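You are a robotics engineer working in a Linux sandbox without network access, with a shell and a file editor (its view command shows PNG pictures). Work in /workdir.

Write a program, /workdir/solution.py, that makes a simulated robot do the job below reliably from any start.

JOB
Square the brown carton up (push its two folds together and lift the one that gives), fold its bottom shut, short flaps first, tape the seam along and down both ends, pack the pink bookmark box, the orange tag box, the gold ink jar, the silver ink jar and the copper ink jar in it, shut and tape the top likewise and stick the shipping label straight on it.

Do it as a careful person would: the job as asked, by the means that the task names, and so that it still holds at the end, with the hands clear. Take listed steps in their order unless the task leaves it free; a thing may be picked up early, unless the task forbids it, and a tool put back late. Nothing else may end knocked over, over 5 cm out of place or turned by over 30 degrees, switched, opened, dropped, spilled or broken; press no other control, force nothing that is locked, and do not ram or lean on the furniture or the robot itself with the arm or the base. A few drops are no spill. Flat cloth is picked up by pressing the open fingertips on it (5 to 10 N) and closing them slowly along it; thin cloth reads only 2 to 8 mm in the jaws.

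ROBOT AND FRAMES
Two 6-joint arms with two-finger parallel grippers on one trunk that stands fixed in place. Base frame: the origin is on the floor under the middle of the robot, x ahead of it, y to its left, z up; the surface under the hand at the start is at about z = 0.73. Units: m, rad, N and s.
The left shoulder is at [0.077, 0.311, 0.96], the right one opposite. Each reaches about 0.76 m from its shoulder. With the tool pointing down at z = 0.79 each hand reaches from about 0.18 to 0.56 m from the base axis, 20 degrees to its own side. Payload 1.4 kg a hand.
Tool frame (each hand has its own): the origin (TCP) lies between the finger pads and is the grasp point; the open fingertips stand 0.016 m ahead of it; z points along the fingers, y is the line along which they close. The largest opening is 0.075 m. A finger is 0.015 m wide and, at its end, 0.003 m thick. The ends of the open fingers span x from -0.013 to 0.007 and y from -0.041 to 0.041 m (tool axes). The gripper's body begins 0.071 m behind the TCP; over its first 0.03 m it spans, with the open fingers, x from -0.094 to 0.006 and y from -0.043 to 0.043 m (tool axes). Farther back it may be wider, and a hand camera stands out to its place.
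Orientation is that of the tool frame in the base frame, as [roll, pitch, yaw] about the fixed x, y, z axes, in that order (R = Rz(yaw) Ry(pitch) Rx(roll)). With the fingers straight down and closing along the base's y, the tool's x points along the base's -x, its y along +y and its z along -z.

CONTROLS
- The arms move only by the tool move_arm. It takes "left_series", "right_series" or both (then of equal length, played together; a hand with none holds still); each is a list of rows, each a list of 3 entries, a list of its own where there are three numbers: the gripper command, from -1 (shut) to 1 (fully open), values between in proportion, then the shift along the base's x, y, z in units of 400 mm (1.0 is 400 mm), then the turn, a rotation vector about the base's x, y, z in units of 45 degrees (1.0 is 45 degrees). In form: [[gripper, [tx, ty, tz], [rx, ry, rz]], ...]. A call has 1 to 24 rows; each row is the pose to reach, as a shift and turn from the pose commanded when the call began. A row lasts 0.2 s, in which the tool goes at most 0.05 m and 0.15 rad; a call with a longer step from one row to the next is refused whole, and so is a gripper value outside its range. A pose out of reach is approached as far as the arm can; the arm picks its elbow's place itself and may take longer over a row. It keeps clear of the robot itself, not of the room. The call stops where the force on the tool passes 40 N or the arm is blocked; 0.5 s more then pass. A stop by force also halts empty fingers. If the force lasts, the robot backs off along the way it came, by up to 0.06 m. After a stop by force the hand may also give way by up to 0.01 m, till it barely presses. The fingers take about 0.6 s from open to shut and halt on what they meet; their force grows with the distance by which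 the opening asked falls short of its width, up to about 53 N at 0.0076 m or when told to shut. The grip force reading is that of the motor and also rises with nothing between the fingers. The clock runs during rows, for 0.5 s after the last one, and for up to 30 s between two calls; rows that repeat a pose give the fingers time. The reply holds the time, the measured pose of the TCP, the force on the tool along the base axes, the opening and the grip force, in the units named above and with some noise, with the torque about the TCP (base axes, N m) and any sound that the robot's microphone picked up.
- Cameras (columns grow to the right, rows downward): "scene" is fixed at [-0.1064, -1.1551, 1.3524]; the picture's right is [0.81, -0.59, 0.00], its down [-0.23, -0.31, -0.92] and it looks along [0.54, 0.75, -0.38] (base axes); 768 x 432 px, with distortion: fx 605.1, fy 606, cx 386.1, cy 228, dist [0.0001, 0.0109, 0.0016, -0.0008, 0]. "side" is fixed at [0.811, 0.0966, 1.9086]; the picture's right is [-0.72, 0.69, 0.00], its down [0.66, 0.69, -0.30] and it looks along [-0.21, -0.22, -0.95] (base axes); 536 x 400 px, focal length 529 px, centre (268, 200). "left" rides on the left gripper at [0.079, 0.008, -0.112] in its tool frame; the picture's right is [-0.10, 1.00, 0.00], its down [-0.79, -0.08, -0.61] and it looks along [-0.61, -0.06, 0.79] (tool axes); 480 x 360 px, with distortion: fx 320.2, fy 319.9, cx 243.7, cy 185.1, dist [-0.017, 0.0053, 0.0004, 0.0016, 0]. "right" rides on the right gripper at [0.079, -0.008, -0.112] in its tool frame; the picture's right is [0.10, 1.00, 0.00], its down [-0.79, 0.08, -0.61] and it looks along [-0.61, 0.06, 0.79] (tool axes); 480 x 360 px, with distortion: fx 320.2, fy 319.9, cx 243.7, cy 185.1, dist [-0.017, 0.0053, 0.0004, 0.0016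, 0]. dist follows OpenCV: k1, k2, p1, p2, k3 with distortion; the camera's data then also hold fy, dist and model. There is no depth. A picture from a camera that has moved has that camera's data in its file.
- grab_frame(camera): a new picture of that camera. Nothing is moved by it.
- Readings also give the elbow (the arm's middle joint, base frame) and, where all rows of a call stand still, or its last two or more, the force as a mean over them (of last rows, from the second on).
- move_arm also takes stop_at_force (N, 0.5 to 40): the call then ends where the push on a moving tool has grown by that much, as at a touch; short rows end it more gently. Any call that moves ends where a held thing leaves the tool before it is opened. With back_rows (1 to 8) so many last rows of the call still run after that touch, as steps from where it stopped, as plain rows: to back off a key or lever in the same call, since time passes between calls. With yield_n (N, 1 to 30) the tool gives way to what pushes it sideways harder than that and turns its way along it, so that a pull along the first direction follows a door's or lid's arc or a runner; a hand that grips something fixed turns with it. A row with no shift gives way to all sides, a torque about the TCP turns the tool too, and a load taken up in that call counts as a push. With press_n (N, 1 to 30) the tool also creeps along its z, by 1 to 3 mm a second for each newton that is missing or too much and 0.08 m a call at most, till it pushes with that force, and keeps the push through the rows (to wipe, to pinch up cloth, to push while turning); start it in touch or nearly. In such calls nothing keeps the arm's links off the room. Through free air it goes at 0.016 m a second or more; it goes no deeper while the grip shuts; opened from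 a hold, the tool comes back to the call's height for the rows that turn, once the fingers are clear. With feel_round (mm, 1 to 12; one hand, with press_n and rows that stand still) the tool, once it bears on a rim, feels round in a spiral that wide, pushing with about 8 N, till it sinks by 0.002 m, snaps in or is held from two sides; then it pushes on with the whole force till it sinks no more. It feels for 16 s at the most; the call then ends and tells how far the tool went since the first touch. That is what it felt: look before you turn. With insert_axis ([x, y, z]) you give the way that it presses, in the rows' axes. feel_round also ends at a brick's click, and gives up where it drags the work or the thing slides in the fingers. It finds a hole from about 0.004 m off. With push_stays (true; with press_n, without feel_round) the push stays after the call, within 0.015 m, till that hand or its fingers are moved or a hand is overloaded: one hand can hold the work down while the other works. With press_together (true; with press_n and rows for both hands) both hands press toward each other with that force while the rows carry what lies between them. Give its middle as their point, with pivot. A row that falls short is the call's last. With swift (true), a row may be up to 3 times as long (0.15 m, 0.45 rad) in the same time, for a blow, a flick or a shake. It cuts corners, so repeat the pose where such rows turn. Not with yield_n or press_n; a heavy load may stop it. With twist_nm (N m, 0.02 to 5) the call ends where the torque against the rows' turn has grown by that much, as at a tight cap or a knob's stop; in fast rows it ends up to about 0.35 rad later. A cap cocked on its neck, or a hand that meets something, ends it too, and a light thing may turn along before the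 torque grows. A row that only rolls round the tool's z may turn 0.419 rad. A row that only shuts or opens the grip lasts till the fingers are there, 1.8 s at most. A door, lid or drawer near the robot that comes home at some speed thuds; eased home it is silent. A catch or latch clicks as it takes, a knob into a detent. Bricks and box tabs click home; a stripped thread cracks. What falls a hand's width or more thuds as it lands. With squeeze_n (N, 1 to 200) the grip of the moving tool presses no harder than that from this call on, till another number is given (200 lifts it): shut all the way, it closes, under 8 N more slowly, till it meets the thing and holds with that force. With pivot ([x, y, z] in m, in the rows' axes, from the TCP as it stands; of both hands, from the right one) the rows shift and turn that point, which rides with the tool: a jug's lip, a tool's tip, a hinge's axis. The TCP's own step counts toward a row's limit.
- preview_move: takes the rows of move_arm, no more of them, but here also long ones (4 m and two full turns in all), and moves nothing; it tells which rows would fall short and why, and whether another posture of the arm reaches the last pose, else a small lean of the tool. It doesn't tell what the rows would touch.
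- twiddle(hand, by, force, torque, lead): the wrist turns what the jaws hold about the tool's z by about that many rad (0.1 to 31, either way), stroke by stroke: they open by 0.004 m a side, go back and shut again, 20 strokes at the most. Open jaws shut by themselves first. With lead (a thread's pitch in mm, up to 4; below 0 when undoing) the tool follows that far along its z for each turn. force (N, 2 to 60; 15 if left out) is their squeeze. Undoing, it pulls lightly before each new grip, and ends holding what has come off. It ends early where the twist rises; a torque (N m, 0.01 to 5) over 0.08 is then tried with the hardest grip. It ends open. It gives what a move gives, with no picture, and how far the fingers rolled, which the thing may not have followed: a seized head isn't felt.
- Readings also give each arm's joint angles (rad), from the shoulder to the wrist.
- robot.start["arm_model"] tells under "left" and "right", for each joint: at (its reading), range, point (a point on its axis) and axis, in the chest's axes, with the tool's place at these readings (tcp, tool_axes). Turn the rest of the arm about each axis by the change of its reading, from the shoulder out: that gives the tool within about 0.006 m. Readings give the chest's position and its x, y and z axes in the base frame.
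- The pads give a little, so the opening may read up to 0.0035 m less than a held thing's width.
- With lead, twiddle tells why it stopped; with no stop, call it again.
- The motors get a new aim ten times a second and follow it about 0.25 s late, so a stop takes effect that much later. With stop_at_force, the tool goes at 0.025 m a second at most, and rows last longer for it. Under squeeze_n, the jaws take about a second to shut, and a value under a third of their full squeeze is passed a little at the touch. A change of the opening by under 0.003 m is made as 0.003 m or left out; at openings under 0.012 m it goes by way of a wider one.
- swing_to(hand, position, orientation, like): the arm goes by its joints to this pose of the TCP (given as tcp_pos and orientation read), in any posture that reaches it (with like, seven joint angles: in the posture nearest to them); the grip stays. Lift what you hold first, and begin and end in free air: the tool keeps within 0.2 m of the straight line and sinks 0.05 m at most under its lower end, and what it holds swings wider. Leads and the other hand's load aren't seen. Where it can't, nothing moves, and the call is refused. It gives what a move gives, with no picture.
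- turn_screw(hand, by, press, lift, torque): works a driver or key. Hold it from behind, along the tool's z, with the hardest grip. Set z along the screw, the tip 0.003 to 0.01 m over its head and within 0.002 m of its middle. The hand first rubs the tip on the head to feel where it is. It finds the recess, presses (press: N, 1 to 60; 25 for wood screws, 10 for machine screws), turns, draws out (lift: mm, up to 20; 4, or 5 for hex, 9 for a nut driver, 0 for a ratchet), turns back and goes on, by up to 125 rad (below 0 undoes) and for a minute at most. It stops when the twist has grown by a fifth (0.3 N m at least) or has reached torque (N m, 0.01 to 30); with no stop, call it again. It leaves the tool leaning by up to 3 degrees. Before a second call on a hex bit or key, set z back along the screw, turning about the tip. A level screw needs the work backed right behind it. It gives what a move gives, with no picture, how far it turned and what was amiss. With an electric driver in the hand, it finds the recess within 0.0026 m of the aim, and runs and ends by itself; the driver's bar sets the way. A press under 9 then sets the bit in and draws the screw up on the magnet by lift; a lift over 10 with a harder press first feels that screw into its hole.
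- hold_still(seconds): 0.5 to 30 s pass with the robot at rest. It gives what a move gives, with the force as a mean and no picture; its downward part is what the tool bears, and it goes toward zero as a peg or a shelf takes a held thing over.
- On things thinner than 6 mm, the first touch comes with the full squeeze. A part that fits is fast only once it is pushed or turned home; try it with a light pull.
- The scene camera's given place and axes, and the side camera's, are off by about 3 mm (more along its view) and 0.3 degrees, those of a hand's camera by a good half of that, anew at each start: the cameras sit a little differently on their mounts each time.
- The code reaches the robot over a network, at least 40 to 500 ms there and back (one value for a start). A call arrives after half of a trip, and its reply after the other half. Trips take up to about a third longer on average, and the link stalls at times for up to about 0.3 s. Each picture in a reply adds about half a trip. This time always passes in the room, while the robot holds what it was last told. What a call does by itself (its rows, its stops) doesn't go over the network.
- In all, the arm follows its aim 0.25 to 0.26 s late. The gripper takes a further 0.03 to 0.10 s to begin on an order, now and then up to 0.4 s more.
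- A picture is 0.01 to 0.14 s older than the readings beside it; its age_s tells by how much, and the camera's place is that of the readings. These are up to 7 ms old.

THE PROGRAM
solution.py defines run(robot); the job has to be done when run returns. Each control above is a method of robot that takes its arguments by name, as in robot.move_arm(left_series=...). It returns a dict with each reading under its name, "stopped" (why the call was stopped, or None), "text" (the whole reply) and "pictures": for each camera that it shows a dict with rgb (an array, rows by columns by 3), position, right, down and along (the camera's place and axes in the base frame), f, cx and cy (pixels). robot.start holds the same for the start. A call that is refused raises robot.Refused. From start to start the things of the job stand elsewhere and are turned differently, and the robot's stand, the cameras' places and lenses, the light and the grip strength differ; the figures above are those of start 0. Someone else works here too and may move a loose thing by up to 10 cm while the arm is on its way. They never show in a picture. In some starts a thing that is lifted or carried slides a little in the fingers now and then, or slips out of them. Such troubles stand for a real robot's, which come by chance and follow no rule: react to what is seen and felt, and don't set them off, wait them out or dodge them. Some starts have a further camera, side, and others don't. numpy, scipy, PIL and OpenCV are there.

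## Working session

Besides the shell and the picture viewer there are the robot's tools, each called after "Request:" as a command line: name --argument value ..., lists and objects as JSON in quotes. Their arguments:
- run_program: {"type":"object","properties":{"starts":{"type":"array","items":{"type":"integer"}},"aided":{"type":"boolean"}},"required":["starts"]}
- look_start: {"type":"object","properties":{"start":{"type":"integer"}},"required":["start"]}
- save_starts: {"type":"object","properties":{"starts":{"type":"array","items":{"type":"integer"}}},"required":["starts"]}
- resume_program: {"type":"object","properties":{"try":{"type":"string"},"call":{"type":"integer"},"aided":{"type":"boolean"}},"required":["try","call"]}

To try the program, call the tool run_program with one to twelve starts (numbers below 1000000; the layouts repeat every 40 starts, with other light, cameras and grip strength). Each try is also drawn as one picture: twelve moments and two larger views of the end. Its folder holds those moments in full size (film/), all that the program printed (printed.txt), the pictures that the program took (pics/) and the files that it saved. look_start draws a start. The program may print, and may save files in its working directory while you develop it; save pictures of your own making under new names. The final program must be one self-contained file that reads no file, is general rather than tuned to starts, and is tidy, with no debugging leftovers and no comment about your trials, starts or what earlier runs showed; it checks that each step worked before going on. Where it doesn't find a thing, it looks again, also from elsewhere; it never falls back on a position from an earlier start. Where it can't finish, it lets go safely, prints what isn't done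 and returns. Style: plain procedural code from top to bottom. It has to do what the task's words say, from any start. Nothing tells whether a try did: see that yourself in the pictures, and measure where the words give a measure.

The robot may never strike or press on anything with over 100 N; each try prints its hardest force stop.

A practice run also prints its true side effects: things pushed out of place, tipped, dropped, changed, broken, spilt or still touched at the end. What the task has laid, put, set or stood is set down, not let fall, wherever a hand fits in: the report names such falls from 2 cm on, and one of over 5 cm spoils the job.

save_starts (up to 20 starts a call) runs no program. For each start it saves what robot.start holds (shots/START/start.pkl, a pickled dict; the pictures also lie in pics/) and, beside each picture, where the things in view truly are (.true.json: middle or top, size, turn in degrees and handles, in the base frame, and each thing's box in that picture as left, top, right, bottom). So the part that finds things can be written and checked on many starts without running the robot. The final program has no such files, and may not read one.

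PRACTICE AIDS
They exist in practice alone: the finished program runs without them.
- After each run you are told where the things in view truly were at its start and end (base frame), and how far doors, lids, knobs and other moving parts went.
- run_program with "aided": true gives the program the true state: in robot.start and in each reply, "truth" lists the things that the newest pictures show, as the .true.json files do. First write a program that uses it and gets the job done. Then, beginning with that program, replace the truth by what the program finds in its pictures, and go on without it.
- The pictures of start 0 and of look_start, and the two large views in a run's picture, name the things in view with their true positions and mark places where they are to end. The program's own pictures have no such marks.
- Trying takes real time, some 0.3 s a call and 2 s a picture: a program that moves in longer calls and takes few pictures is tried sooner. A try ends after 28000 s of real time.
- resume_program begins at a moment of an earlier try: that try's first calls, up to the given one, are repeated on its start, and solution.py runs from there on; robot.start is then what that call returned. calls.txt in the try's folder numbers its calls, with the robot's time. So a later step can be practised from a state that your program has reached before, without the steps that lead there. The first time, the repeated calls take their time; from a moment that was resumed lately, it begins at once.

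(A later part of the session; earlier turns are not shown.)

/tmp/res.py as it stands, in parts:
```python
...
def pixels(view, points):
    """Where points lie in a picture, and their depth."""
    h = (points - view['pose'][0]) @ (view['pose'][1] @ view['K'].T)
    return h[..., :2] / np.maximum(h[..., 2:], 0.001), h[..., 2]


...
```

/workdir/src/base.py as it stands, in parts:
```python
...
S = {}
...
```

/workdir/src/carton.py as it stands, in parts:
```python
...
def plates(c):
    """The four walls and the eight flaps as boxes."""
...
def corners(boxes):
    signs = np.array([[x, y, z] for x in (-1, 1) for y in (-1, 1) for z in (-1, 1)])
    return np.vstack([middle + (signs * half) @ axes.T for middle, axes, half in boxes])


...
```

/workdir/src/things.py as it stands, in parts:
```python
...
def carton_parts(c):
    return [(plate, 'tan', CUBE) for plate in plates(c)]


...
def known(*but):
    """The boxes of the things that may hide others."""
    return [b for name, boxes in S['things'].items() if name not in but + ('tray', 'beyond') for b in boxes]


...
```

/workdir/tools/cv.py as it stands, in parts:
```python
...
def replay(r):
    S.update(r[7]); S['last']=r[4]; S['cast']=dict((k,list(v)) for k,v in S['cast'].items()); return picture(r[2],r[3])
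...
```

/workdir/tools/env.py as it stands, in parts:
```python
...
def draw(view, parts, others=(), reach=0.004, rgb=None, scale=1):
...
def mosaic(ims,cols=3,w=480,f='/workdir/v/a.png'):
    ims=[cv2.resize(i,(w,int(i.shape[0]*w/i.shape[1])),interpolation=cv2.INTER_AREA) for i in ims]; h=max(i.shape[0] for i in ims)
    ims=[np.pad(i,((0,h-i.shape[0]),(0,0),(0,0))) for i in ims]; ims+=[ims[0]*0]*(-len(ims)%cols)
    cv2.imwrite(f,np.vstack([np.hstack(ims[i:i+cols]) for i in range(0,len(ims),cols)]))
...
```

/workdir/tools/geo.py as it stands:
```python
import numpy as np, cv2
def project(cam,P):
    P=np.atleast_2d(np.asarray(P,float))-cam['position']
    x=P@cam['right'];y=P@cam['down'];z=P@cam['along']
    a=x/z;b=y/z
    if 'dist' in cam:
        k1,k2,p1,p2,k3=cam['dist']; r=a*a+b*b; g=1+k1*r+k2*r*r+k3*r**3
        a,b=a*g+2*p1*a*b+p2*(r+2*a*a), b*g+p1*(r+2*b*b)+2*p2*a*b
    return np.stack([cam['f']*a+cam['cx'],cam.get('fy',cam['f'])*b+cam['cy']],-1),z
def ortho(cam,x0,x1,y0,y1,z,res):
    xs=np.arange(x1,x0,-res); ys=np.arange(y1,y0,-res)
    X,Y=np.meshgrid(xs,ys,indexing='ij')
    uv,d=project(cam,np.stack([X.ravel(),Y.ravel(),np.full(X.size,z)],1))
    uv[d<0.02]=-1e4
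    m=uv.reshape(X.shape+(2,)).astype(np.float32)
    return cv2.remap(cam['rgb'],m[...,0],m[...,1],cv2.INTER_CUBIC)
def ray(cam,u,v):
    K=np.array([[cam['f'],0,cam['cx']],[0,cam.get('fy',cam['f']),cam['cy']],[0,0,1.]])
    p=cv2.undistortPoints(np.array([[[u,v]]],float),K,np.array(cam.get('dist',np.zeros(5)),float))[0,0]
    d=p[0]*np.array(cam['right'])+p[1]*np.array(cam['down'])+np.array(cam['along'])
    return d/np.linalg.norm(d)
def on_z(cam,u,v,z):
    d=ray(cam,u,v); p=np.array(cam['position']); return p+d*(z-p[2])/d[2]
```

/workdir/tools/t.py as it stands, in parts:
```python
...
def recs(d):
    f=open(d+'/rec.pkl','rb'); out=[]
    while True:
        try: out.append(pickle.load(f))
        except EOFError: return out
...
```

Request:
run_program --starts '[66,71,83,88]' --aided true

```text
start 66: the program ran to its end; ended at 695 s after 346 calls; force stops 0; side effects: none; picture: runs/081_start66/film.png
truly, at the start (base frame, m): brown carton middle [0.417, -0.093, 0.732], turned 5.0 degrees; pink bookmark box middle [0.34, 0.206, 0.746], turned -92.0 degrees; brown carton inside top [0.421, -0.137, 0.808], turned 5.0 degrees; orange tag box middle [0.425, 0.203, 0.75], turned -92.0 degrees; gold ink jar middle [0.505, 0.264, 0.754], turned -92.0 degrees; silver ink jar middle [0.502, 0.2, 0.754], turned -92.0 degrees; copper ink jar middle [0.5, 0.136, 0.754], turned -92.0 degrees; shipping label middle [0.637, 0.126, 0.805], turned -70.0 degrees; brown carton left wall middle [0.382, -0.096, 0.738], turned to 2.0 degrees (shut 90.0, open 0.0); brown carton left top flap middle [0.375, -0.011, 0.738], turned to 0.0 degrees (shut 90.0, open 0.0); brown carton left bottom flap middle [0.389, -0.18, 0.738], turned to 0.0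 degrees (shut 90.0, open 0.0); brown carton front top flap middle [0.409, -0.004, 0.732], turned to 0.0 degrees (shut 90.0, open 0.0); brown carton front bottom flap middle [0.425, -0.181, 0.732], turned to 0.0 degrees (shut 90.0, open 0.0); order tray middle [0.42, 0.203, 0.735], turned -92.0 degrees; brown carton back wall middle [0.566, -0.08, 0.741], turned to 178.0 degrees (shut 90.0, open 0.0); brown carton back top flap middle [0.559, 0.009, 0.741], turned to 0.0 degrees (shut 90.0, open 0.0)
truly, at the end (base frame, m): brown carton middle [0.484, -0.147, 0.856], turned 136.0 degrees; pink bookmark box middle [0.34, 0.206, 0.746], turned -92.0 degrees; brown carton inside top [0.43, -0.202, 0.901], turned 136.0 degrees; orange tag box middle [0.425, 0.203, 0.75], turned -92.0 degrees; gold ink jar middle [0.505, 0.264, 0.754], turned -92.0 degrees; silver ink jar middle [0.503, 0.2, 0.754], turned -92.0 degrees; copper ink jar middle [0.5, 0.136, 0.754], turned -92.0 degrees; shipping label middle [0.637, 0.126, 0.805], turned -70.0 degrees; brown carton back bottom flap middle [0.402, -0.228, 0.907], turned to 90.0 degrees (shut 90.0, open 0.0); brown carton back wall middle [0.375, -0.256, 0.856], turned to 91.0 degrees (shut 90.0, open 0.0); brown carton left bottom flap middle [0.483, -0.252, 0.903], turned to 89.7 degrees (shut 90.0, open 0.0); brown carton left wall middle [0.51, -0.279, 0.856], turned to 89.0 degrees (shut 90.0, open 0.0); brown carton front bottom flap middle [0.457, -0.174, 0.907], turned to 90.0 degrees (shut 90.0, open 0.0); brown carton back top flap middle [0.376, -0.255, 0.768], turned to 1.7 degrees (shut 90.0, open 0.0); brown carton right bottom flap middle [0.376, -0.15, 0.901], turned to 93.2 degrees (shut 90.0, open 0.0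); red tape gun middle [0.429, -0.602, 0.759], turned 41.0 degrees
truly, parts that move: brown carton left wall turns from 90 (shut) to 0 (open) degrees: 2 at the start, 2 to 135 on the way, 89 at the end; brown carton left top flap turns from 90 (shut) to 0 (open) degrees: 0 at the start, 0 to 1.5 on the way, 1 at the end; brown carton left bottom flap turns from 90 (shut) to 0 (open) degrees: 0 at the start, 0 to 98.1 on the way, 89.7 at the end; brown carton front top flap turns from 90 (shut) to 0 (open) degrees: 0 at the start, -0.1 to 2.5 on the way, 1.7 at the end; brown carton front bottom flap turns from 90 (shut) to 0 (open) degrees: 0 at the start, -0.1 to 90.4 on the way, 90 at the end; brown carton back wall turns from 90 (shut) to 0 (open) degrees: 178 at the start, 45 to 178 on the way, 91 at the end; brown carton back top flap turns from 90 (shut) to 0 (open) degrees: 0 at the start, -1.2 to 1.7 on the way, 1.7 at the end; brown carton back bottom flap turns from 90 (shut) to 0 (open) degrees: 0 at the start, -3.1 to 90.3 on the way, 90 at the end
While shutting and taping the bottom: the tape gun has left the carton.
While shutting and taping the bottom: the tape gun was moved.
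Not done: shutting and taping the bottom; turning the carton over; packing the pink bookmark box; packing the orange tag box; packing the gold ink jar; packing the silver ink jar; packing the copper ink jar; shutting and taping the top; taking the label; laying the label on; rubbing the label on; putting the tape gun back.

start 71: the program ran to its end; ended at 392 s after 213 calls; force stops 0; side effects: none; picture: runs/081_start71/film.png
truly, at the start (base frame, m): brown carton middle [0.518, -0.175, 0.732], turned -83.0 degrees; pink bookmark box middle [0.485, 0.105, 0.746], turned -90.0 degrees; brown carton inside top [0.474, -0.181, 0.808], turned -83.0 degrees; orange tag box middle [0.57, 0.105, 0.75], turned -90.0 degrees; gold ink jar middle [0.648, 0.169, 0.754], turned -90.0 degrees; silver ink jar middle [0.648, 0.105, 0.754], turned -90.0 degrees; copper ink jar middle [0.648, 0.041, 0.754], turned -90.0 degrees; shipping label middle [0.753, 0.05, 0.805], turned -109.0 degrees; brown carton left bottom flap middle [0.429, -0.151, 0.738], turned to 0.0 degrees (shut 90.0, open 0.0); brown carton front bottom flap middle [0.43, -0.186, 0.732], turned to 0.0 degrees (shut 90.0, open 0.0); brown carton left wall middle [0.514, -0.14, 0.738], turned to 2.0 degrees (shut 90.0, open 0.0); brown carton back bottom flap middle [0.449, -0.335, 0.741], turned to 0.0 degrees (shut 90.0, open 0.0); order tray middle [0.565, 0.105, 0.735], turned -90.0 degrees; brown carton right bottom flap middle [0.457, -0.369, 0.734], turned to -0.0 degrees (shut 90.0, open 0.0); brown carton left top flap middle [0.598, -0.13, 0.738], turned to 0.0 degrees (shut 90.0, open 0.0); brown carton back wall middle [0.537, -0.324, 0.741], turned to 178.0 degrees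 (shut 90.0, open 0.0)
truly, at the end (base frame, m): brown carton middle [0.519, -0.12, 0.856], turned 145.0 degrees; pink bookmark box middle [0.485, 0.105, 0.746], turned -90.0 degrees; brown carton inside top [0.475, -0.183, 0.901], turned 145.0 degrees; orange tag box middle [0.57, 0.105, 0.75], turned -90.0 degrees; gold ink jar middle [0.648, 0.169, 0.754], turned -90.0 degrees; silver ink jar middle [0.648, 0.105, 0.754], turned -90.0 degrees; copper ink jar middle [0.648, 0.041, 0.754], turned -90.0 degrees; shipping label middle [0.753, 0.05, 0.805], turned -109.0 degrees; brown carton back bottom flap middle [0.428, -0.243, 0.945], turned to 0.6 degrees (shut 90.0, open 0.0); brown carton back wall middle [0.428, -0.244, 0.856], turned to 91.8 degrees (shut 90.0, open 0.0); brown carton left bottom flap middle [0.564, -0.245, 0.941], turned to 1.2 degrees (shut 90.0, open 0.0); red tape gun middle [0.453, -0.586, 0.759], turned 46.0 degrees; brown carton back top flap middle [0.427, -0.244, 0.768], turned to -0.7 degrees (shut 90.0, open 0.0); brown carton right bottom flap middle [0.412, -0.141, 0.902], turned to 91.7 degrees (shut 90.0, open 0.0); brown carton left wall middle [0.565, -0.246, 0.856], turned to 88.2 degrees (shut 90.0, open 0.0); brown carton right wall middle [0.381, -0.118, 0.856], turned to 88.2 degrees (shut 90.0, open 0.0)
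truly, parts that move: brown carton left bottom flap turns from 90 (shut) to 0 (open) degrees: 0 at the start, -2.1 to 1.8 on the way, 1.2 at the end; brown carton front bottom flap turns from 90 (shut) to 0 (open) degrees: 0 at the start, 0 to 0.4 on the way, 0.3 at the end; brown carton left wall turns from 90 (shut) to 0 (open) degrees: 2 at the start, 2 to 135 on the way, 88.2 at the end; brown carton back bottom flap turns from 90 (shut) to 0 (open) degrees: 0 at the start, -1.9 to 6.3 on the way, 0.6 at the end; brown carton right bottom flap turns from 90 (shut) to 0 (open) degrees: -0 at the start, -3.5 to 172 on the way, 91.7 at the end; brown carton left top flap turns from 90 (shut) to 0 (open) degrees: 0 at the start, 0 to 0 on the way, 0 at the end; brown carton back wall turns from 90 (shut) to 0 (open) degrees: 178 at the start, 45 to 178 on the way, 91.8 at the end; brown carton front top flap turns from 90 (shut) to 0 (open) degrees: 0 at the start, 0 to 5.3 on the way, 1.4 at the end
While shutting and taping the bottom: the fingers missed the flap.
While shutting and taping the bottom: the carton was moved.
Not done: shutting and taping the bottom; turning the carton over; packing the pink bookmark box; packing the orange tag box; packing the gold ink jar; packing the silver ink jar; packing the copper ink jar; shutting and taping the top; taking the label; laying the label on; rubbing the label on; putting the tape gun back.

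start 83: the program ran to its end; ended at 74 s after 38 calls; force stops 0; side effects: none; picture: runs/081_start83/film.png
truly, at the start (base frame, m): brown carton middle [0.407, -0.175, 0.732], turned -95.0 degrees; pink bookmark box middle [0.293, 0.115, 0.746], turned -91.0 degrees; brown carton inside top [0.363, -0.171, 0.808], turned -95.0 degrees; orange tag box middle [0.378, 0.114, 0.75], turned -91.0 degrees; gold ink jar middle [0.457, 0.177, 0.754], turned -91.0 degrees; silver ink jar middle [0.456, 0.113, 0.754], turned -91.0 degrees; copper ink jar middle [0.456, 0.049, 0.754], turned -91.0 degrees; shipping label middle [0.568, 0.048, 0.805], turned -95.0 degrees; brown carton left bottom flap middle [0.326, -0.132, 0.738], turned to 0.0 degrees (shut 90.0, open 0.0); brown carton left wall middle [0.41, -0.14, 0.738], turned to 2.0 degrees (shut 90.0, open 0.0); brown carton front bottom flap middle [0.319, -0.167, 0.732], turned to 0.0 degrees (shut 90.0, open 0.0); brown carton left top flap middle [0.495, -0.148, 0.738], turned to 0.0 degrees (shut 90.0, open 0.0); brown carton front top flap middle [0.495, -0.183, 0.732], turned to 0.0 degrees (shut 90.0, open 0.0); brown carton back bottom flap middle [0.304, -0.316, 0.741], turned to 0.0 degrees (shut 90.0, open 0.0); brown carton back wall middle [0.393, -0.324, 0.741], turned to 178.0 degrees (shut 90.0, open 0.0); brown carton right bottom flap middle [0.305, -0.351, 0.734], turned to -0.0 degrees (shut 90.0, open 0.0)
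truly, at the end (base frame, m): pink bookmark box middle [0.293, 0.115, 0.746], turned -91.0 degrees; brown carton inside top [0.363, -0.171, 0.808], turned -95.0 degrees; orange tag box middle [0.378, 0.114, 0.75], turned -91.0 degrees; gold ink jar middle [0.457, 0.177, 0.754], turned -91.0 degrees; silver ink jar middle [0.456, 0.113, 0.754], turned -91.0 degrees; copper ink jar middle [0.456, 0.049, 0.754], turned -91.0 degrees; shipping label middle [0.568, 0.048, 0.805], turned -95.0 degrees; brown carton right wall middle [0.39, -0.359, 0.734], turned to 2.0 degrees (shut 90.0, open 0.0); brown carton right bottom flap middle [0.305, -0.351, 0.734], turned to -0.0 degrees (shut 90.0, open 0.0); red tape gun middle [0.391, -0.582, 0.759], turned 13.0 degrees; brown carton back wall middle [0.393, -0.324, 0.741], turned to 178.0 degrees (shut 90.0, open 0.0); brown carton back bottom flap middle [0.304, -0.316, 0.741], turned to 0.0 degrees (shut 90.0, open 0.0); brown carton right top flap middle [0.474, -0.367, 0.734], turned to -0.0 degrees (shut 90.0, open 0.0); brown carton back top flap middle [0.481, -0.333, 0.741], turned to 0.0 degrees (shut 90.0, open 0.0); orange t-shirt middle [0.601, 0.353, 0.766], its own corners (two of the hem, then the upper outer ends) [[0.605, 0.274, 0.735], [0.597, 0.346, 0.735], [0.699, 0.402, 0.735], [0.524, 0.298, 0.735]], the middle of its top edge [0.624, 0.437, 0.739], 21% lying open; shirt basket middle [0.61, 0.35, 0.772], turned 0.0 degrees
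truly, parts that move: brown carton left bottom flap turns from 90 (shut) to 0 (open) degrees: 0 at the start, 0 to 0 on the way, 0 at the end; brown carton left wall turns from 90 (shut) to 0 (open) degrees: 2 at the start, 2 to 2 on the way, 2 at the end; brown carton front bottom flap turns from 90 (shut) to 0 (open) degrees: 0 at the start, 0 to 0 on the way, 0 at the end; brown carton left top flap turns from 90 (shut) to 0 (open) degrees: 0 at the start, 0 to 0 on the way, 0 at the end; brown carton front top flap turns from 90 (shut) to 0 (open) degrees: 0 at the start, 0 to 0 on the way, 0 at the end; brown carton back bottom flap turns from 90 (shut) to 0 (open) degrees: 0 at the start, 0 to 0 on the way, 0 at the end; brown carton back wall turns from 90 (shut) to 0 (open) degrees: 178 at the start, 178 to 178 on the way, 178 at the end; brown carton right bottom flap turns from 90 (shut) to 0 (open) degrees: -0 at the start, -0 to -0 on the way, -0 at the end
While finding the things: the right arm was stopped on its way.
While finding the things: the right arm was stopped on its way.
Not done: finding the things; squaring the carton up; standing it on its top; shutting and taping the bottom; turning the carton over; packing the pink bookmark box; packing the orange tag box; packing the gold ink jar; packing the silver ink jar; packing the copper ink jar; shutting and taping the top; taking the label; laying the label on; rubbing the label on; putting the tape gun back.

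start 88: the program ran to its end; ended at 468 s after 221 calls; force stops 0; side effects: none; picture: runs/081_start88/film.png
truly, at the start (base frame, m): brown carton middle [0.433, -0.096, 0.732], turned -64.0 degrees; pink bookmark box middle [0.385, 0.155, 0.746], turned -90.0 degrees; brown carton inside top [0.393, -0.116, 0.808], turned -64.0 degrees; orange tag box middle [0.47, 0.155, 0.75], turned -90.0 degrees; gold ink jar middle [0.548, 0.219, 0.754], turned -90.0 degrees; silver ink jar middle [0.548, 0.155, 0.754], turned -90.0 degrees; copper ink jar middle [0.548, 0.091, 0.754], turned -90.0 degrees; shipping label middle [0.677, 0.09, 0.805], turned -90.0 degrees; brown carton left bottom flap middle [0.341, -0.102, 0.738], turned to 0.0 degrees (shut 90.0, open 0.0); brown carton front bottom flap middle [0.353, -0.136, 0.732], turned to 0.0 degrees (shut 90.0, open 0.0); brown carton left wall middle [0.417, -0.065, 0.738], turned to 2.0 degrees (shut 90.0, open 0.0); brown carton back bottom flap middle [0.419, -0.27, 0.741], turned to 0.0 degrees (shut 90.0, open 0.0); brown carton left top flap middle [0.493, -0.028, 0.738], turned to 0.0 degrees (shut 90.0, open 0.0); brown carton back wall middle [0.499, -0.231, 0.741], turned to 178.0 degrees (shut 90.0, open 0.0); brown carton right bottom flap middle [0.438, -0.3, 0.734], turned to -0.0 degrees (shut 90.0, open 0.0); brown carton front top flap middle [0.512, -0.057, 0.732], turned to 0.0 degrees (shut 90.0, open 0.0)
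truly, at the end (base frame, m): brown carton middle [0.486, -0.143, 0.856], turned 144.0 degrees; pink bookmark box middle [0.385, 0.155, 0.746], turned -90.0 degrees; brown carton inside top [0.441, -0.205, 0.901], turned 144.0 degrees; orange tag box middle [0.47, 0.155, 0.75], turned -90.0 degrees; gold ink jar middle [0.548, 0.219, 0.754], turned -90.0 degrees; shipping label middle [0.677, 0.09, 0.805], turned -90.0 degrees; brown carton back bottom flap middle [0.402, -0.271, 0.945], turned to 0.6 degrees (shut 90.0, open 0.0); brown carton back wall middle [0.401, -0.271, 0.856], turned to 87.6 degrees (shut 90.0, open 0.0); brown carton left bottom flap middle [0.503, -0.252, 0.91], turned to 80.2 degrees (shut 90.0, open 0.0); brown carton left wall middle [0.534, -0.273, 0.856], turned to 92.4 degrees (shut 90.0, open 0.0); brown carton back top flap middle [0.402, -0.271, 0.768], turned to 1.3 degrees (shut 90.0, open 0.0); brown carton right bottom flap middle [0.385, -0.163, 0.901], turned to 92.8 degrees (shut 90.0, open 0.0); red tape gun middle [0.422, -0.594, 0.759], turned 45.0 degrees; brown carton front bottom flap middle [0.475, -0.158, 0.94], turned to 29.7 degrees (shut 90.0, open 0.0); brown carton right wall middle [0.353, -0.142, 0.856], turned to 92.4 degrees (shut 90.0, open 0.0); brown carton left top flap middle [0.534, -0.273, 0.772], turned to 0.0 degrees (shut 90.0, open 0.0)
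truly, parts that move: brown carton left bottom flap turns from 90 (shut) to 0 (open) degrees: 0 at the start, -1.2 to 95.3 on the way, 80.2 at the end; brown carton front bottom flap turns from 90 (shut) to 0 (open) degrees: 0 at the start, 0 to 66.4 on the way, 29.7 at the end; brown carton left wall turns from 90 (shut) to 0 (open) degrees: 2 at the start, 2 to 135 on the way, 92.4 at the end; brown carton back bottom flap turns from 90 (shut) to 0 (open) degrees: 0 at the start, -1.8 to 1.2 on the way, 0.6 at the end; brown carton left top flap turns from 90 (shut) to 0 (open) degrees: 0 at the start, 0 to 0 on the way, 0 at the end; brown carton back wall turns from 90 (shut) to 0 (open) degrees: 178 at the start, 45 to 178 on the way, 87.6 at the end; brown carton right bottom flap turns from 90 (shut) to 0 (open) degrees: -0 at the start, -3.8 to 172 on the way, 92.8 at the end; brown carton front top flap turns from 90 (shut) to 0 (open) degrees: 0 at the start, 0 to 1.5 on the way, 0.4 at the end
While shutting and taping the bottom: the flap does not fold.
While shutting and taping the bottom: the carton was moved.
Not done: shutting and taping the bottom; turning the carton over; packing the pink bookmark box; packing the orange tag box; packing the gold ink jar; packing the silver ink jar; packing the copper ink jar; shutting and taping the top; taking the label; laying the label on; rubbing the label on; putting the tape gun back.
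```

```bash
cd /workdir && cat lg.sh mv.sh; tail -n 22 runs/081_start83/log.txt | cut -c1-220; grep -h "stopped" runs/081_start83/calls.txt | cut -c1-300 | head
```

```text
#!/bin/bash
# lg.sh run [from regex] [grep -E pattern] [n]
cd /workdir; d=$(ls -d runs/$1* | tail -1); sed -n "/${2:-.}/,\$p" $d/log.txt | grep -E "${3:-^[^ ]|^  [^# ]|!|stopped|blocked}" | grep -vE '^travel [a-z]+ 0|^aim|^sight|^MARK' | sed -E 's/\. /  /g; s/\.\]/]/g; s/ +/ /g; s/\[ /[/g' | cut -c1-${W:-190} | head -${4:-60}
#!/bin/bash
# mv.sh run from-regex skip n
cd /workdir; d=$(ls -d runs/$1* | tail -1); sed -n "/$2/,\$p" $d/log.txt | sed -E 's/\. /  /g; s/\.\]/]/g; s/ +/ /g; s/\[ /[/g' | cut -c1-${W:-150} | tail -n +${3:-1} | head -${4:-40}
  #24 r [ 398. -275. 1028.] e [  14. -142.   26.] F [ 0. -0. -1.] w0.0/38 
  #25 r [ 383. -135.  997.] e [-0. -2. -5.] F [-2. -3. -2.] w0.0/38 
sight right 0.89 [ 0.3932 -0.2511 84.5999]
travel right 0.003 [0.063 0.026]
  #27 r [ 271. -317.  889.] e [15. -5.  7.] F [2. 0. 1.] w0.0/38 
  #28 r [ 258. -315.  882.] e [ 2. -3. -1.] F [2. 1. 1.] w0.0/38 
sight right 0.91 [ 0.3932 -0.2511 84.5999]
travel right 0.003 [0.03  0.022]
  #30 r [ 325. -389.  868.] e [ 0. -3. -3.] F [-2.  2. -2.] w0.0/39 
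sight right 0.94 [ 0.3932 -0.2511 84.5999]
travel right 0.003 [0.024 0.021]
  #32 r [ 202. -269.  938.] e [ 6. -2. -2.] F [2. 1. 2.] w0.0/38 
     ! right hand out of reach, approached as far as the arm can: row 14 (row 14: the arm would meet the robot's body; short by 0.005 m and 0.087 rad)
TROUBLE 32 the right arm was stopped on its way
  #33 r [ 202. -269.  938.] e [ 0. -1.  0.] F [2. 0. 1.] w0.0/39 
  #34 r [ 200. -272.  963.] e [-2. -3. -5.] F [ 0. -0. -2.] w0.0/39 
  #35 l [384. 353. 988.] e [-1. -5. -2.] F [ 2. -0.  1.] w75.1/0 
  #36 l [ 385.  353. 1017.] e [-0. -5. -3.] F [-3.  2. -3.] w75.1/0 
travel left 0.038 [0.068 0.068]
  #37 l [385. 353. 989.] e [-0. -4. -1.] F [3. 0. 1.] w75.1/0 
travel right 0.022 [0.048 0.068]
  #38 r [ 358. -443.  985.] e [-1. -4. -5.] F [-2.  1. -3.] w0.0/38 
```

```bash
cd /workdir && W=170 ./lg.sh 081_start71 'STEP squar' 'STEP|see|slide|TROUBLE|tuck|crease|round|MARK|flat' 40
```

```text
STEP squaring the carton up 52 130.9
 flat [0.5265 -0.2564 96.8322] 0.95 ERR -1 -7 -0
slide cost 3.9 [0.5265 -0.2564 0.7361] 97 -> [0.4583 -0.2408 0.7361] 80 [0.4583 -0.2408 80 ] [1 0 0]
 flat [0.5235 -0.254 96.9748] 0.92 ERR -4 -5 -0
 flat [0.4632 -0.24 78.3011] 0.91 ERR -26 2 -7
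 flat [0.4612 -0.242 78.41 ] 0.95 ERR -27 -0 -7
 see #92 0 ['sc'] found 0.92 [476 -176 808] yaw 78 open 77 [2 -0 -0 1 -1 0 -1 -2] ERR [0 -1 -0] rot [-1 0 -0] open 0 flaps [0 0 0 -0 0 0 0 -0]
 see #108 0 ['sc', 'le'] found 0.86 [457 -245 808] yaw 119 open 82 [2 -2 -1 0 -1 -4 2 2] ERR [2 -3 0] rot [0 0 0] open -0 flaps [0 0 0 -0 0 0 0 -0]
STEP standing it on its top 109 211.0
 see #111 0 ['sc', 'le'] found 0.87 [456 -245 808] yaw 119 open 82 [2 -2 -2 0 -0 -6 2 2] ERR [0 -4 0] rot [0 0 0] open -1 flaps [0 0 0 -0 0 0 0 -0]
round cost 2.9 [3]
 see #122 0 ['sc', 'le'] found 0.81 [456 -189 857] yaw 5 open 75 [2 1 -2 1 -1 1 3 -1] ERR [-1 -5 1] rot [-0 -0 -0] open -2 flaps [0 0 -1 1 0 0 0 -0]
round cost 0.0 [0]
 see #132 0 ['sc', 'le'] found 0.84 [423 -228 857] yaw -36 open 82 [-0 1 1 0 4 2 3 -0] ERR [1 -6 1] rot [-0 0 1] open -0 flaps [0 0 1 1 0 0 0 0]
round cost 0.0 [0]
 see #142 0 ['sc', 'le'] found 0.92 [455 -203 857] yaw -44 open 80 [-0 1 2 0 1 2 3 -0] ERR [-2 -6 1] rot [0 -0 0] open -0 flaps [0 1 1 1 0 0 0 0]
STEP shutting and taping the bottom 143 274.4
 see #159 0 ['sc', 'ri'] found 0.68 [455 -209 857] yaw -44 open 80 [-1 1 3 0 -0 2 2 -0] ERR [-2 -12 1] rot [0 -0 0] open -0 flaps [0 1 1 1 0 0 0 0]
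tuck 3 cost 7.6 [0 0 0 0 0 0 2 8 2 1 1 1 2 0]
 see #178 0 ['sc', 'le'] found 0.85 [464 -193 857] yaw -34 open 91 [0 1 1 61 2 2 5 -1] ERR [-3 -8 1] rot [-0 -0 -1] open 1 flaps [0 1 -1 65 1 0 1 0]
crease 3 cost 0.3 [0 0 0 0 0 0 0]
 see #191 0 ['sc', 'le'] found 0.77 [462 -195 857] yaw -37 open 91 [1 -2 0 88 1 4 8 -2] ERR [-4 -15 1] rot [0 0 -3] open 3 flaps [0 1 -1 100 1 0 1 1]
tuck 1 cost 25.1 [0 25 1 1 1 8 8 7 7 7 7 7 6 0]
TROUBLE 196 the fingers missed the flap
STEP shutting and taping the bottom 202 367.4
 see #203 0 ['sc'] found 0.87 [472 -203 857] yaw -36 open 91 [-1 -0 1 88 -2 6 8 -0] ERR [-1 -21 1] rot [0 -0 -1] open 2 flaps [0 1 1 92 1 0 -1 1]
slide cost 12.8 [0.4724 -0.2028 0.8573] -36 -> [0.4583 -0.2 0.8573] -45 [0.4583 -0.2 -44.9048] [-0 -1 -0]
 see #207 0 ['sc', 'ri'] found 0.80 [470 -183 857] yaw -36 open 90 [-0 -1 -0 88 -4 2 0 -5] ERR [-3 -2 1] rot [0 -0 -1] open 2 flaps [0 1 1 92 1 0 -1 1]
TROUBLE 207 the carton was moved
```

```bash
cd /workdir && cat tools/cv.py; W=170 ./lg.sh 081_start71 '.' 'fault|flat|sight' 28; cat src/see.py
```

```text
import sys; sys.path.insert(0,'/workdir/tools')
from env import *
import env
def replay(r):
    S.update(r[7]); S['last']=r[4]; S['cast']=dict((k,list(v)) for k,v in S['cast'].items()); return picture(r[2],r[3])
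K=np.r_[[57.3]*6,[1000]*3,57.3,57.3]
if __name__=='__main__':
  out={}
  for s in (37,0,25,33,29,12):
    start(s); c=own(things(s)); x=vec(*c['middle'][:2],bearing(c['axes'][:,0]))
    rs=[r for r in recs('/workdir/runs/070_start%d'%s) if r[0]=='snap']
    for h in HANDS:
        vs=[];fs=[]
        for r in rs:
            if r[2]==h:
                v=replay(r); f,v['pose'],kn=sight_carton(v,x,11); fs.append(f)
                if f>.6: v['known']=kn; vs.append({k:v[k] for k in ('q','mount','pose','known','name')}); vs[-1]['aim']=S['aim'][h]
        out[s,h]=vs; print(s,h,np.round(fs,2))
  pickle.dump(out,open('/workdir/v/cv.pkl','wb'))
flat [0.5262 -0.256 96.9696] 0.9658536585365853 ERR -1 -7 -0
 fault [-0.1 0.6 -0.6 0.7 -1.5 -5.8 -1.2 3.2 -3.2 0.1 -0.6]
 fault [0.2 -0.1 0.7 -2.2 -1.3 -1.5 -5.3 -3.5 -0.8 0.2 -0 ]
 flat [0.5261 -0.2561 96.9112] 0.96 ERR -1 -7 -0
 flat [0.5265 -0.2564 96.8322] 0.95 ERR -1 -7 -0
 flat [0.5235 -0.254 96.9748] 0.92 ERR -4 -5 -0
 flat [0.4632 -0.24 78.3011] 0.91 ERR -26 2 -7
 flat [0.4612 -0.242 78.41 ] 0.95 ERR -27 -0 -7


# ---------------------------------------------------------------- pictures

# A colour's direction from the table's hue (red over green, green over blue), its tolerance, and the strengths between which it sets in.
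HUES = {'tan': (52, 38, 0.25, 0.65), 'card': (60, 50, 0.1, 0.45), 'pink': (-38, 18, 0.05, 0.18), 'orange': (50, 16, 0.17, 0.35),
        'gold': (73, 8, 0.15, 0.4), 'copper': (42, 11, 0.17, 0.4), 'green': (165, 28, 0.08, 0.2), 'red': (-5, 22, 0.1, 0.3), 'tape': (60, 14, 0.2, 0.4)}
CUBE = np.array([[x, y, z] for x in (-1, 1) for y in (-1, 1) for z in (-1, 1)], float)
DRUM = np.array([heading(a) + z * EZ for a in range(0, 360, 15) for z in (-1, 1)])


def ramp(v, low, high):
    return np.clip((v - low) / (high - low), 0, 1)


def nudged(at, by):
    return at[0] + by[:3], from_rotvec(by[3:6]) @ at[1]


def picture(name, shot=None):
    """A camera's view: where it stood, its lens, brightness and hues without the lens's distortion, and what the arms hide."""
    shot = shot or grab(name)
    K = np.array([[shot['f'], 0, shot['cx'] - 0.5], [0, shot.get('fy', shot['f']), shot['cy'] - 0.5], [0, 0, 1]])
    rgba = cv2.undistort(np.dstack([shot['rgb'], np.ones(shot['rgb'].shape[:2])]).astype(np.float32), K, np.array(shot.get('dist', np.zeros(5)), float))
    sharp, soft = [cv2.GaussianBlur(rgba[..., :3], (0, 0), blur) + 10 for blur in (0.6, 1.0)]
    view = dict(name=name, K=K, look=np.dstack([sharp.mean(2), 3 * (soft[..., 0] - soft[..., 1]), 2 * (soft[..., 1] - soft[..., 2])]),
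                hues=np.log(soft[..., :2] / soft[..., 1:]), free=(rgba[..., 3] > 0.99).astype(np.uint8), arms=np.zeros((0, 4)), likeness={})
    view['pose'] = vec(*shot['position']), Rotation.from_matrix(np.array([shot[k] for k in ('right', 'down', 'along')]).T).as_matrix()
    if name in HANDS:
        p, R = read_pose(name)
        view.update(q=read_joints(name), mount=(R.T @ (view['pose'][0] - p), R.T @ view['pose'][1]))
        view['pose'] = within(pose(name), view['mount'])
        fingers = hand_shape(name, width(name))[:64, :3]
        for side in (0, 1):
            ends = np.vstack([fingers[side::2], fingers[side::2] * vec(1, 0, 1) + (side - 0.5) * width(name) * EY])
            cv2.fillConvexPoly(view['free'], cv2.convexHull(pixels(dict(view, pose=view['mount']), ends)[0].astype(np.int32)), 0)
        view['free'][int(K[1, 2] + 0.32 * K[1, 1]):] = 0
    else:
        view['pose'] = nudged(view['pose'], S['nudge'].get(name, np.zeros(6)))
    view['free'] = cv2.erode(view['free'], np.ones((11, 11), np.uint8), borderValue=0)
    for hand in HANDS:
        middles, radii, _ = arm_balls(hand, read_joints(hand), hand_shape(hand, width(hand)))
        upper = middles[-1] + np.linspace(0.25, 1, 4)[:, None] * (shoulder(hand) - middles[-1])
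        balls = np.vstack([np.c_[middles, np.maximum(radii, 0.012) + 0.004], np.c_[upper, np.full(4, 0.05)]])
        view['arms'] = np.vstack([view['arms'], balls[-14 - len(S['held'][hand]):-14] if hand == name else balls])
    return view


def pixels(view, points):
    """Where points lie in a picture, and their depth."""
    h = (points - view['pose'][0]) @ (view['pose'][1] @ view['K'].T)
    return h[..., :2] / np.maximum(h[..., 2:], 0.001), h[..., 2]


def sample(image, uv):
    return cv2.remap(image, uv.reshape(-1, uv.shape[-2], 2).astype(np.float32), None, cv2.INTER_LINEAR).reshape(uv.shape[:-1] + image.shape[2:])


def likeness(view, colour):
    """How much each pixel has a colour, from 0 to 1; of warm and white only differences count."""
    if colour not in view['likeness']:
        *cast, tan = np.median(S['cast'].get(view['name'], [(-0.04, 0.07, 0.22)]), 0)
        (a, b), light = np.moveaxis(view['hues'] - cast, 2, 0), view['look'][..., 0]
        if colour == 'warm':
            like = np.minimum(a + b, 0.5) / 0.12
        elif colour == 'white':
            like = np.log(light) / 0.4 - np.maximum(np.hypot(a, b) - 0.15, 0) / 0.1
        elif colour == 'silver':
            like = ramp(0.5 * a + b, 0.08, -0.08) * ramp(np.abs(a - 0.4 * b), 0.16, 0.09)
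        else:
            direction, tolerance, weak, strong = HUES[colour]
            strength = (a + b) / tan if colour in ('tan', 'card') else np.hypot(a, b)
            like = ramp(strength, weak, strong) * ramp(np.abs(wrap(np.degrees(np.arctan2(b, a)) - direction)), 1.8 * tolerance, tolerance) * ramp(light, 18, 30)
        view['likeness'][colour] = like.astype(np.float32)
    return view['likeness'][colour]


def crossings(origin, points, boxes):
    """For rays from an origin through points, the share of the way at which each enters each box, or infinity."""
    middle, axes, half = [np.array(part) for part in zip(*boxes)]
    start, way = np.einsum('bi,bij->bj', origin - middle, axes), np.einsum('ni,bij->nbj', points - origin, axes) + 1e-12
    near, far = ((-np.sign(way) * half - start) / way).max(-1), ((np.sign(way) * half - start) / way).min(-1)
    return np.where((near < far) & (near > 0), near, np.inf)


def in_sight(view, points, boxes):
    origin, (uv, depth) = view['pose'][0], pixels(view, points)
    rays, balls = points - origin, view['arms'][:, :3] - origin
    length = np.linalg.norm(rays, axis=1)
    along = np.clip(rays @ balls.T / length[:, None], 0, length[:, None])
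    hidden = ((balls ** 2).sum(1) - 2 * along * (rays @ balls.T) / length[:, None] + along ** 2 < view['arms'][:, 3] ** 2).any(1)
    if len(boxes):
        hidden |= crossings(origin, points, boxes).min(1) < 1
    return (depth > 0.03) & (sample(view['free'], uv[None])[0] > 0) & ~hidden


def balance(view, parts):
    """Notes the hue that the table has round the flat carton in this camera, and how much warmer the carton is."""
    line = contour(view, parts, [], 0.005)
    if len(line['points']) > 30:
        table, card = [np.median(sample(view['hues'], pixels(view, line['points'][None] + side * line['out'])[0])[0], 0) for side in (0.025, -0.015)]
        S['cast'].setdefault(view['name'], []).append(np.r_[table, np.clip((card - table).sum(), 0.12, 0.3)])


# ---------------------------------------------------------------- fitting shapes to pictures

def vertices(parts):
    """A part is a box, its colour, and CUBE or DRUM for its form."""
    return [middle + (form * half) @ axes.T for (middle, axes, half), _, form in parts]


def contour(view, parts, others, spacing):
    """Points on the outlines of parts, each between two vertices, with the direction out of the outline.
    Where others is a list of boxes, only the points that the view shows."""
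    origin, rows, first, every = view['pose'][0], [np.zeros((0, 4))], 0, vertices(parts)
    for i, ends in enumerate(every):
        uv, depth = pixels(view, ends)
        if depth.min() > 0.02:
            a = cv2.convexHull(uv.astype(np.float32), returnPoints=False)[:, 0]
            b = np.roll(a, -1)
            lengths = np.linalg.norm(ends[b] - ends[a], axis=1)
            gone = np.arange(spacing / 2, lengths.sum(), spacing)
            j = np.searchsorted(lengths.cumsum(), gone)
            rows.append(np.c_[first + a[j], first + b[j], 1 - (lengths.cumsum()[j] - gone) / lengths[j], np.full(len(j), i)])
        first += len(ends)
    rows, every = np.vstack(rows), np.vstack(every)
    (a, b, part), share = rows[:, [0, 1, 3]].T.astype(int), rows[:, 2:3]
    points = every[a] + (every[b] - every[a]) * share
    out = np.cross(every[b] - every[a], points - origin)
    out /= np.linalg.norm(out, axis=1, keepdims=True) + 1e-12
    line = dict(a=a, b=b, share=share, points=points, out=out, colour=np.array([p[1] for p in parts])[part])
    if not len(points):
        return dict(line, backed=np.zeros(0, bool))
    hits = crossings(origin, points + 0.003 * out, [p[0] for p in parts])
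    hits[np.arange(len(part)), part] = np.inf
    hits[(np.array([p[1] for p in parts]) != line['colour'][:, None]) & (hits > 0.98)] = np.inf
    behind = (hits.min(1) - 1) * np.linalg.norm(points - origin, axis=1)
    keep = (behind > 0.012) & (others is None or in_sight(view, points, others))
    return {key: value[keep] for key, value in dict(line, backed=np.isfinite(behind)).items()}


def colours(view, line, uv):
    """How much pixels have the colour of the outline's point that they belong to; the points run along the first axis."""
    found = np.zeros(uv.shape[:-1], np.float32)
    for colour in set(line['colour']):
        found[line['colour'] == colour] = sample(likeness(view, colour), uv[line['colour'] == colour])
    return found


def edges(view, line, reach):
    """The likeliest edge within a reach of each point of an outline: how far out it lies, how sure it is, and a pixel's size there."""
    pixel = pixels(view, line['points'])[1] / view['K'][0, 0]
    count = int(max(reach / np.median(pixel), 1.5) * 2)
    offsets = np.arange(-count - 6, count + 7) / 2
    uv = pixels(view, line['points'][:, None] + (pixel[:, None] * offsets)[..., None] * line['out'][:, None])[0]
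    look, own, free = sample(view['look'], uv), np.clip(colours(view, line, uv), 0, 1), sample(view['free'], uv)
    drop, lit = look[:, 4:-8] - look[:, 8:-4], np.isin(line['colour'], ('card', 'white'))[:, None]
    change = np.where(lit, np.maximum(drop @ vec(1, 0.4, 0.6), 0), np.linalg.norm(drop, axis=-1))
    inner, outer = np.maximum(own[:, :-12], own[:, 2:-10]), np.minimum(own[:, 12:], own[:, 10:-2])
    sure = change / (change + 0.1 * np.maximum(look[:, :-12, 0], look[:, 12:, 0]) + 3) * (0.15 + 0.85 * inner) * (1 - np.where(line['backed'][:, None], 0.4, 0.75 * outer * ~lit)) * free[:, 6:-6]
    sure[:, 1:-1] *= (change[:, 1:-1] >= change[:, 2:]) & (change[:, 1:-1] >= change[:, :-2])
    j = 1 + (sure * np.exp(-0.5 * (offsets[6:-6] * 2 / count) ** 2))[:, 1:-1].argmax(1)
    i = np.arange(len(j))
    before, peak, after = change[i, j - 1], change[i, j], change[i, j + 1]
    fine = np.clip((after - before) / (4 * peak - 2 * before - 2 * after + 1e-9), -0.5, 0.5)
    return (offsets[j + 6] + fine / 2) * pixel, sure[i, j], pixel


def cover(view, parts, move, margin):
    """How well an outline parts its colour from the rest, for each of many ways in which move shifts its points."""
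    line = contour(view, parts, None, 1.5 * margin)
    line = {key: value[~line['backed']] for key, value in line.items()}
    if not len(line['points']):
        return 0
    inner, outer = [pixels(view, move(line['points'] + side * margin * line['out']).swapaxes(0, 1))[0] for side in (-1, 1)]
    return ((np.clip(colours(view, line, inner) - colours(view, line, outer), -0.5, 1) - 0.2) * sample(view['free'], inner) * sample(view['free'], outer)).sum(0)


def search(make, views, others, middle, extent, step, yaws, count=1):
    """Of the free places within an extent of a middle and these turns, those few at which make(x, y, yaw) covers its colours best."""
    shifts = np.array([[x, y, 0] for x in np.arange(-extent[0], extent[0], step) for y in np.arange(-extent[1], extent[1], step)])
    scores, peaks = np.zeros((len(yaws), len(shifts))), []
    for view in views:
        for i, yaw in enumerate(yaws):
            scores[i] += cover(view, make(vec(*middle[:2], yaw)), lambda points: points + shifts[:, None], step)
    if len(others):
        scores[:, gaps(make(vec(*middle[:2], 0))[0][0][0] + shifts, others) < 0.01] = -np.inf
    for _ in range(count):
        i, j = np.unravel_index(scores.argmax(), scores.shape)
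        peaks.append(vec(*(middle[:2] + shifts[j, :2]), yaws[i]))
        scores[np.ix_(np.abs(wrap(np.asarray(yaws) - yaws[i])) < 25, np.linalg.norm(shifts - shifts[j], axis=1) < 3 * step)] = -np.inf
    return peaks


def refine(make, x, spread, views, others, slops, reaches, spacing=0.007):
    """Fits the numbers x of the shape make(x) to the edges in views, each of which may be off by its slop in place and turn.
    Gives x, the share of the outline that was found, and for all numbers (x, then six a view) their changes and what is known of them."""
    n, prior = len(x), np.concatenate([spread] + [np.repeat(slop, 3) for slop in slops])
    change = np.zeros(len(prior))
    for reach in reaches:
        parts = make(x + change[:n])
        slopes = np.stack([np.vstack(vertices(make(x + change[:n] + 0.01 * d))) - np.vstack(vertices(parts)) for d in np.diag(spread)] or [np.vstack(vertices(parts))], -1)[..., :n] / 0.01
        rows, found = [np.zeros((0, len(prior) + 3))], []
        for i, view in enumerate(views):
            view = dict(view, pose=nudged(view['pose'], change[n + 6 * i:n + 6 * i + 6]))
            line = contour(view, parts, others, spacing)
            if len(line['points']) > 3:
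                miss, sure, pixel = edges(view, line, reach)
                J = np.zeros((len(miss), len(prior)))
                J[:, :n] = np.einsum('ni,nij->nj', line['out'], slopes[line['a']] + (slopes[line['b']] - slopes[line['a']]) * line['share'][..., None])
                J[:, n + 6 * i:n + 6 * i + 6] = -np.c_[line['out'], np.cross(line['points'] - view['pose'][0], line['out'])] * np.repeat(slops[i], 3)
                rows.append(np.c_[J, miss, sure ** 2, np.hypot(pixel, 0.0007)])
                found += list(((sure > 0.25) & (np.abs(miss) < 2 * pixel + 0.001))[~line['backed']])
        rows, step = np.vstack(rows), np.zeros(len(prior))
        J, (miss, sure, size) = rows[:, :-3], rows[:, -3:].T
        for tolerance in (1, 0.5, 0.3, 0.25):
            weight = sure / size ** 2 / (1 + ((miss - J @ step) / np.maximum(tolerance * reach, size)) ** 2) ** 2
            information = J.T * weight @ J + np.eye(len(prior))
            step = np.linalg.solve(information, J.T @ (weight * miss) - change / prior)
        change += step * prior
    return x + change[:n], np.sum(found) / (len(found) + 8), change, information / np.outer(prior, prior)
```

```bash
cd /workdir && cat > tools/ov.py <<'E'
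"""ov.py RUN n... : the carton as fitted after snap n (and truth with t), drawn on the snaps"""
from cv import *
run=sys.argv[1]; ns=[int(a) for a in sys.argv[2:] if a.isdigit()]
rs=list(recs('/workdir/runs/'+run)); ims=[]
for i,r in enumerate(rs):
    if r[0]=='snap' and r[1] in ns:
        v=replay(r); nxt=next((q for q in rs[i+1:] if q[0]=='move'),None); c=nxt[3]['carton'] if nxt else S['carton']
        parts=carton_parts(c); im=draw(v,parts,known('carton'),scale=3)
        uv=pixels(v,corners(plates(c)))[0]*3; lo=np.maximum(uv.min(0)-90,0).astype(int); hi=(uv.max(0)+90).astype(int)
        im=im[lo[1]:hi[1],lo[0]:hi[0]].copy(); cv2.putText(im,'%d %s'%(r[1],r[2]),(5,25),0,.8,(255,255,255),2); ims.append(im)
mosaic(ims,int(os.environ.get('C',3)),int(os.environ.get('W',420)))
E
grep -n "^import\|^from" tools/t.py | head; sed -i '2i import os' tools/ov.py; cd tools && python3 ov.py 081_start71 141 158 159 190 203 206
```

```text
3:import sys; sys.path.insert(0,'/workdir/tools')
4:import pickle, glob
5:from geo import *
6:from scipy.optimize import least_squares
7:from scipy.ndimage import map_coordinates, gaussian_filter
```

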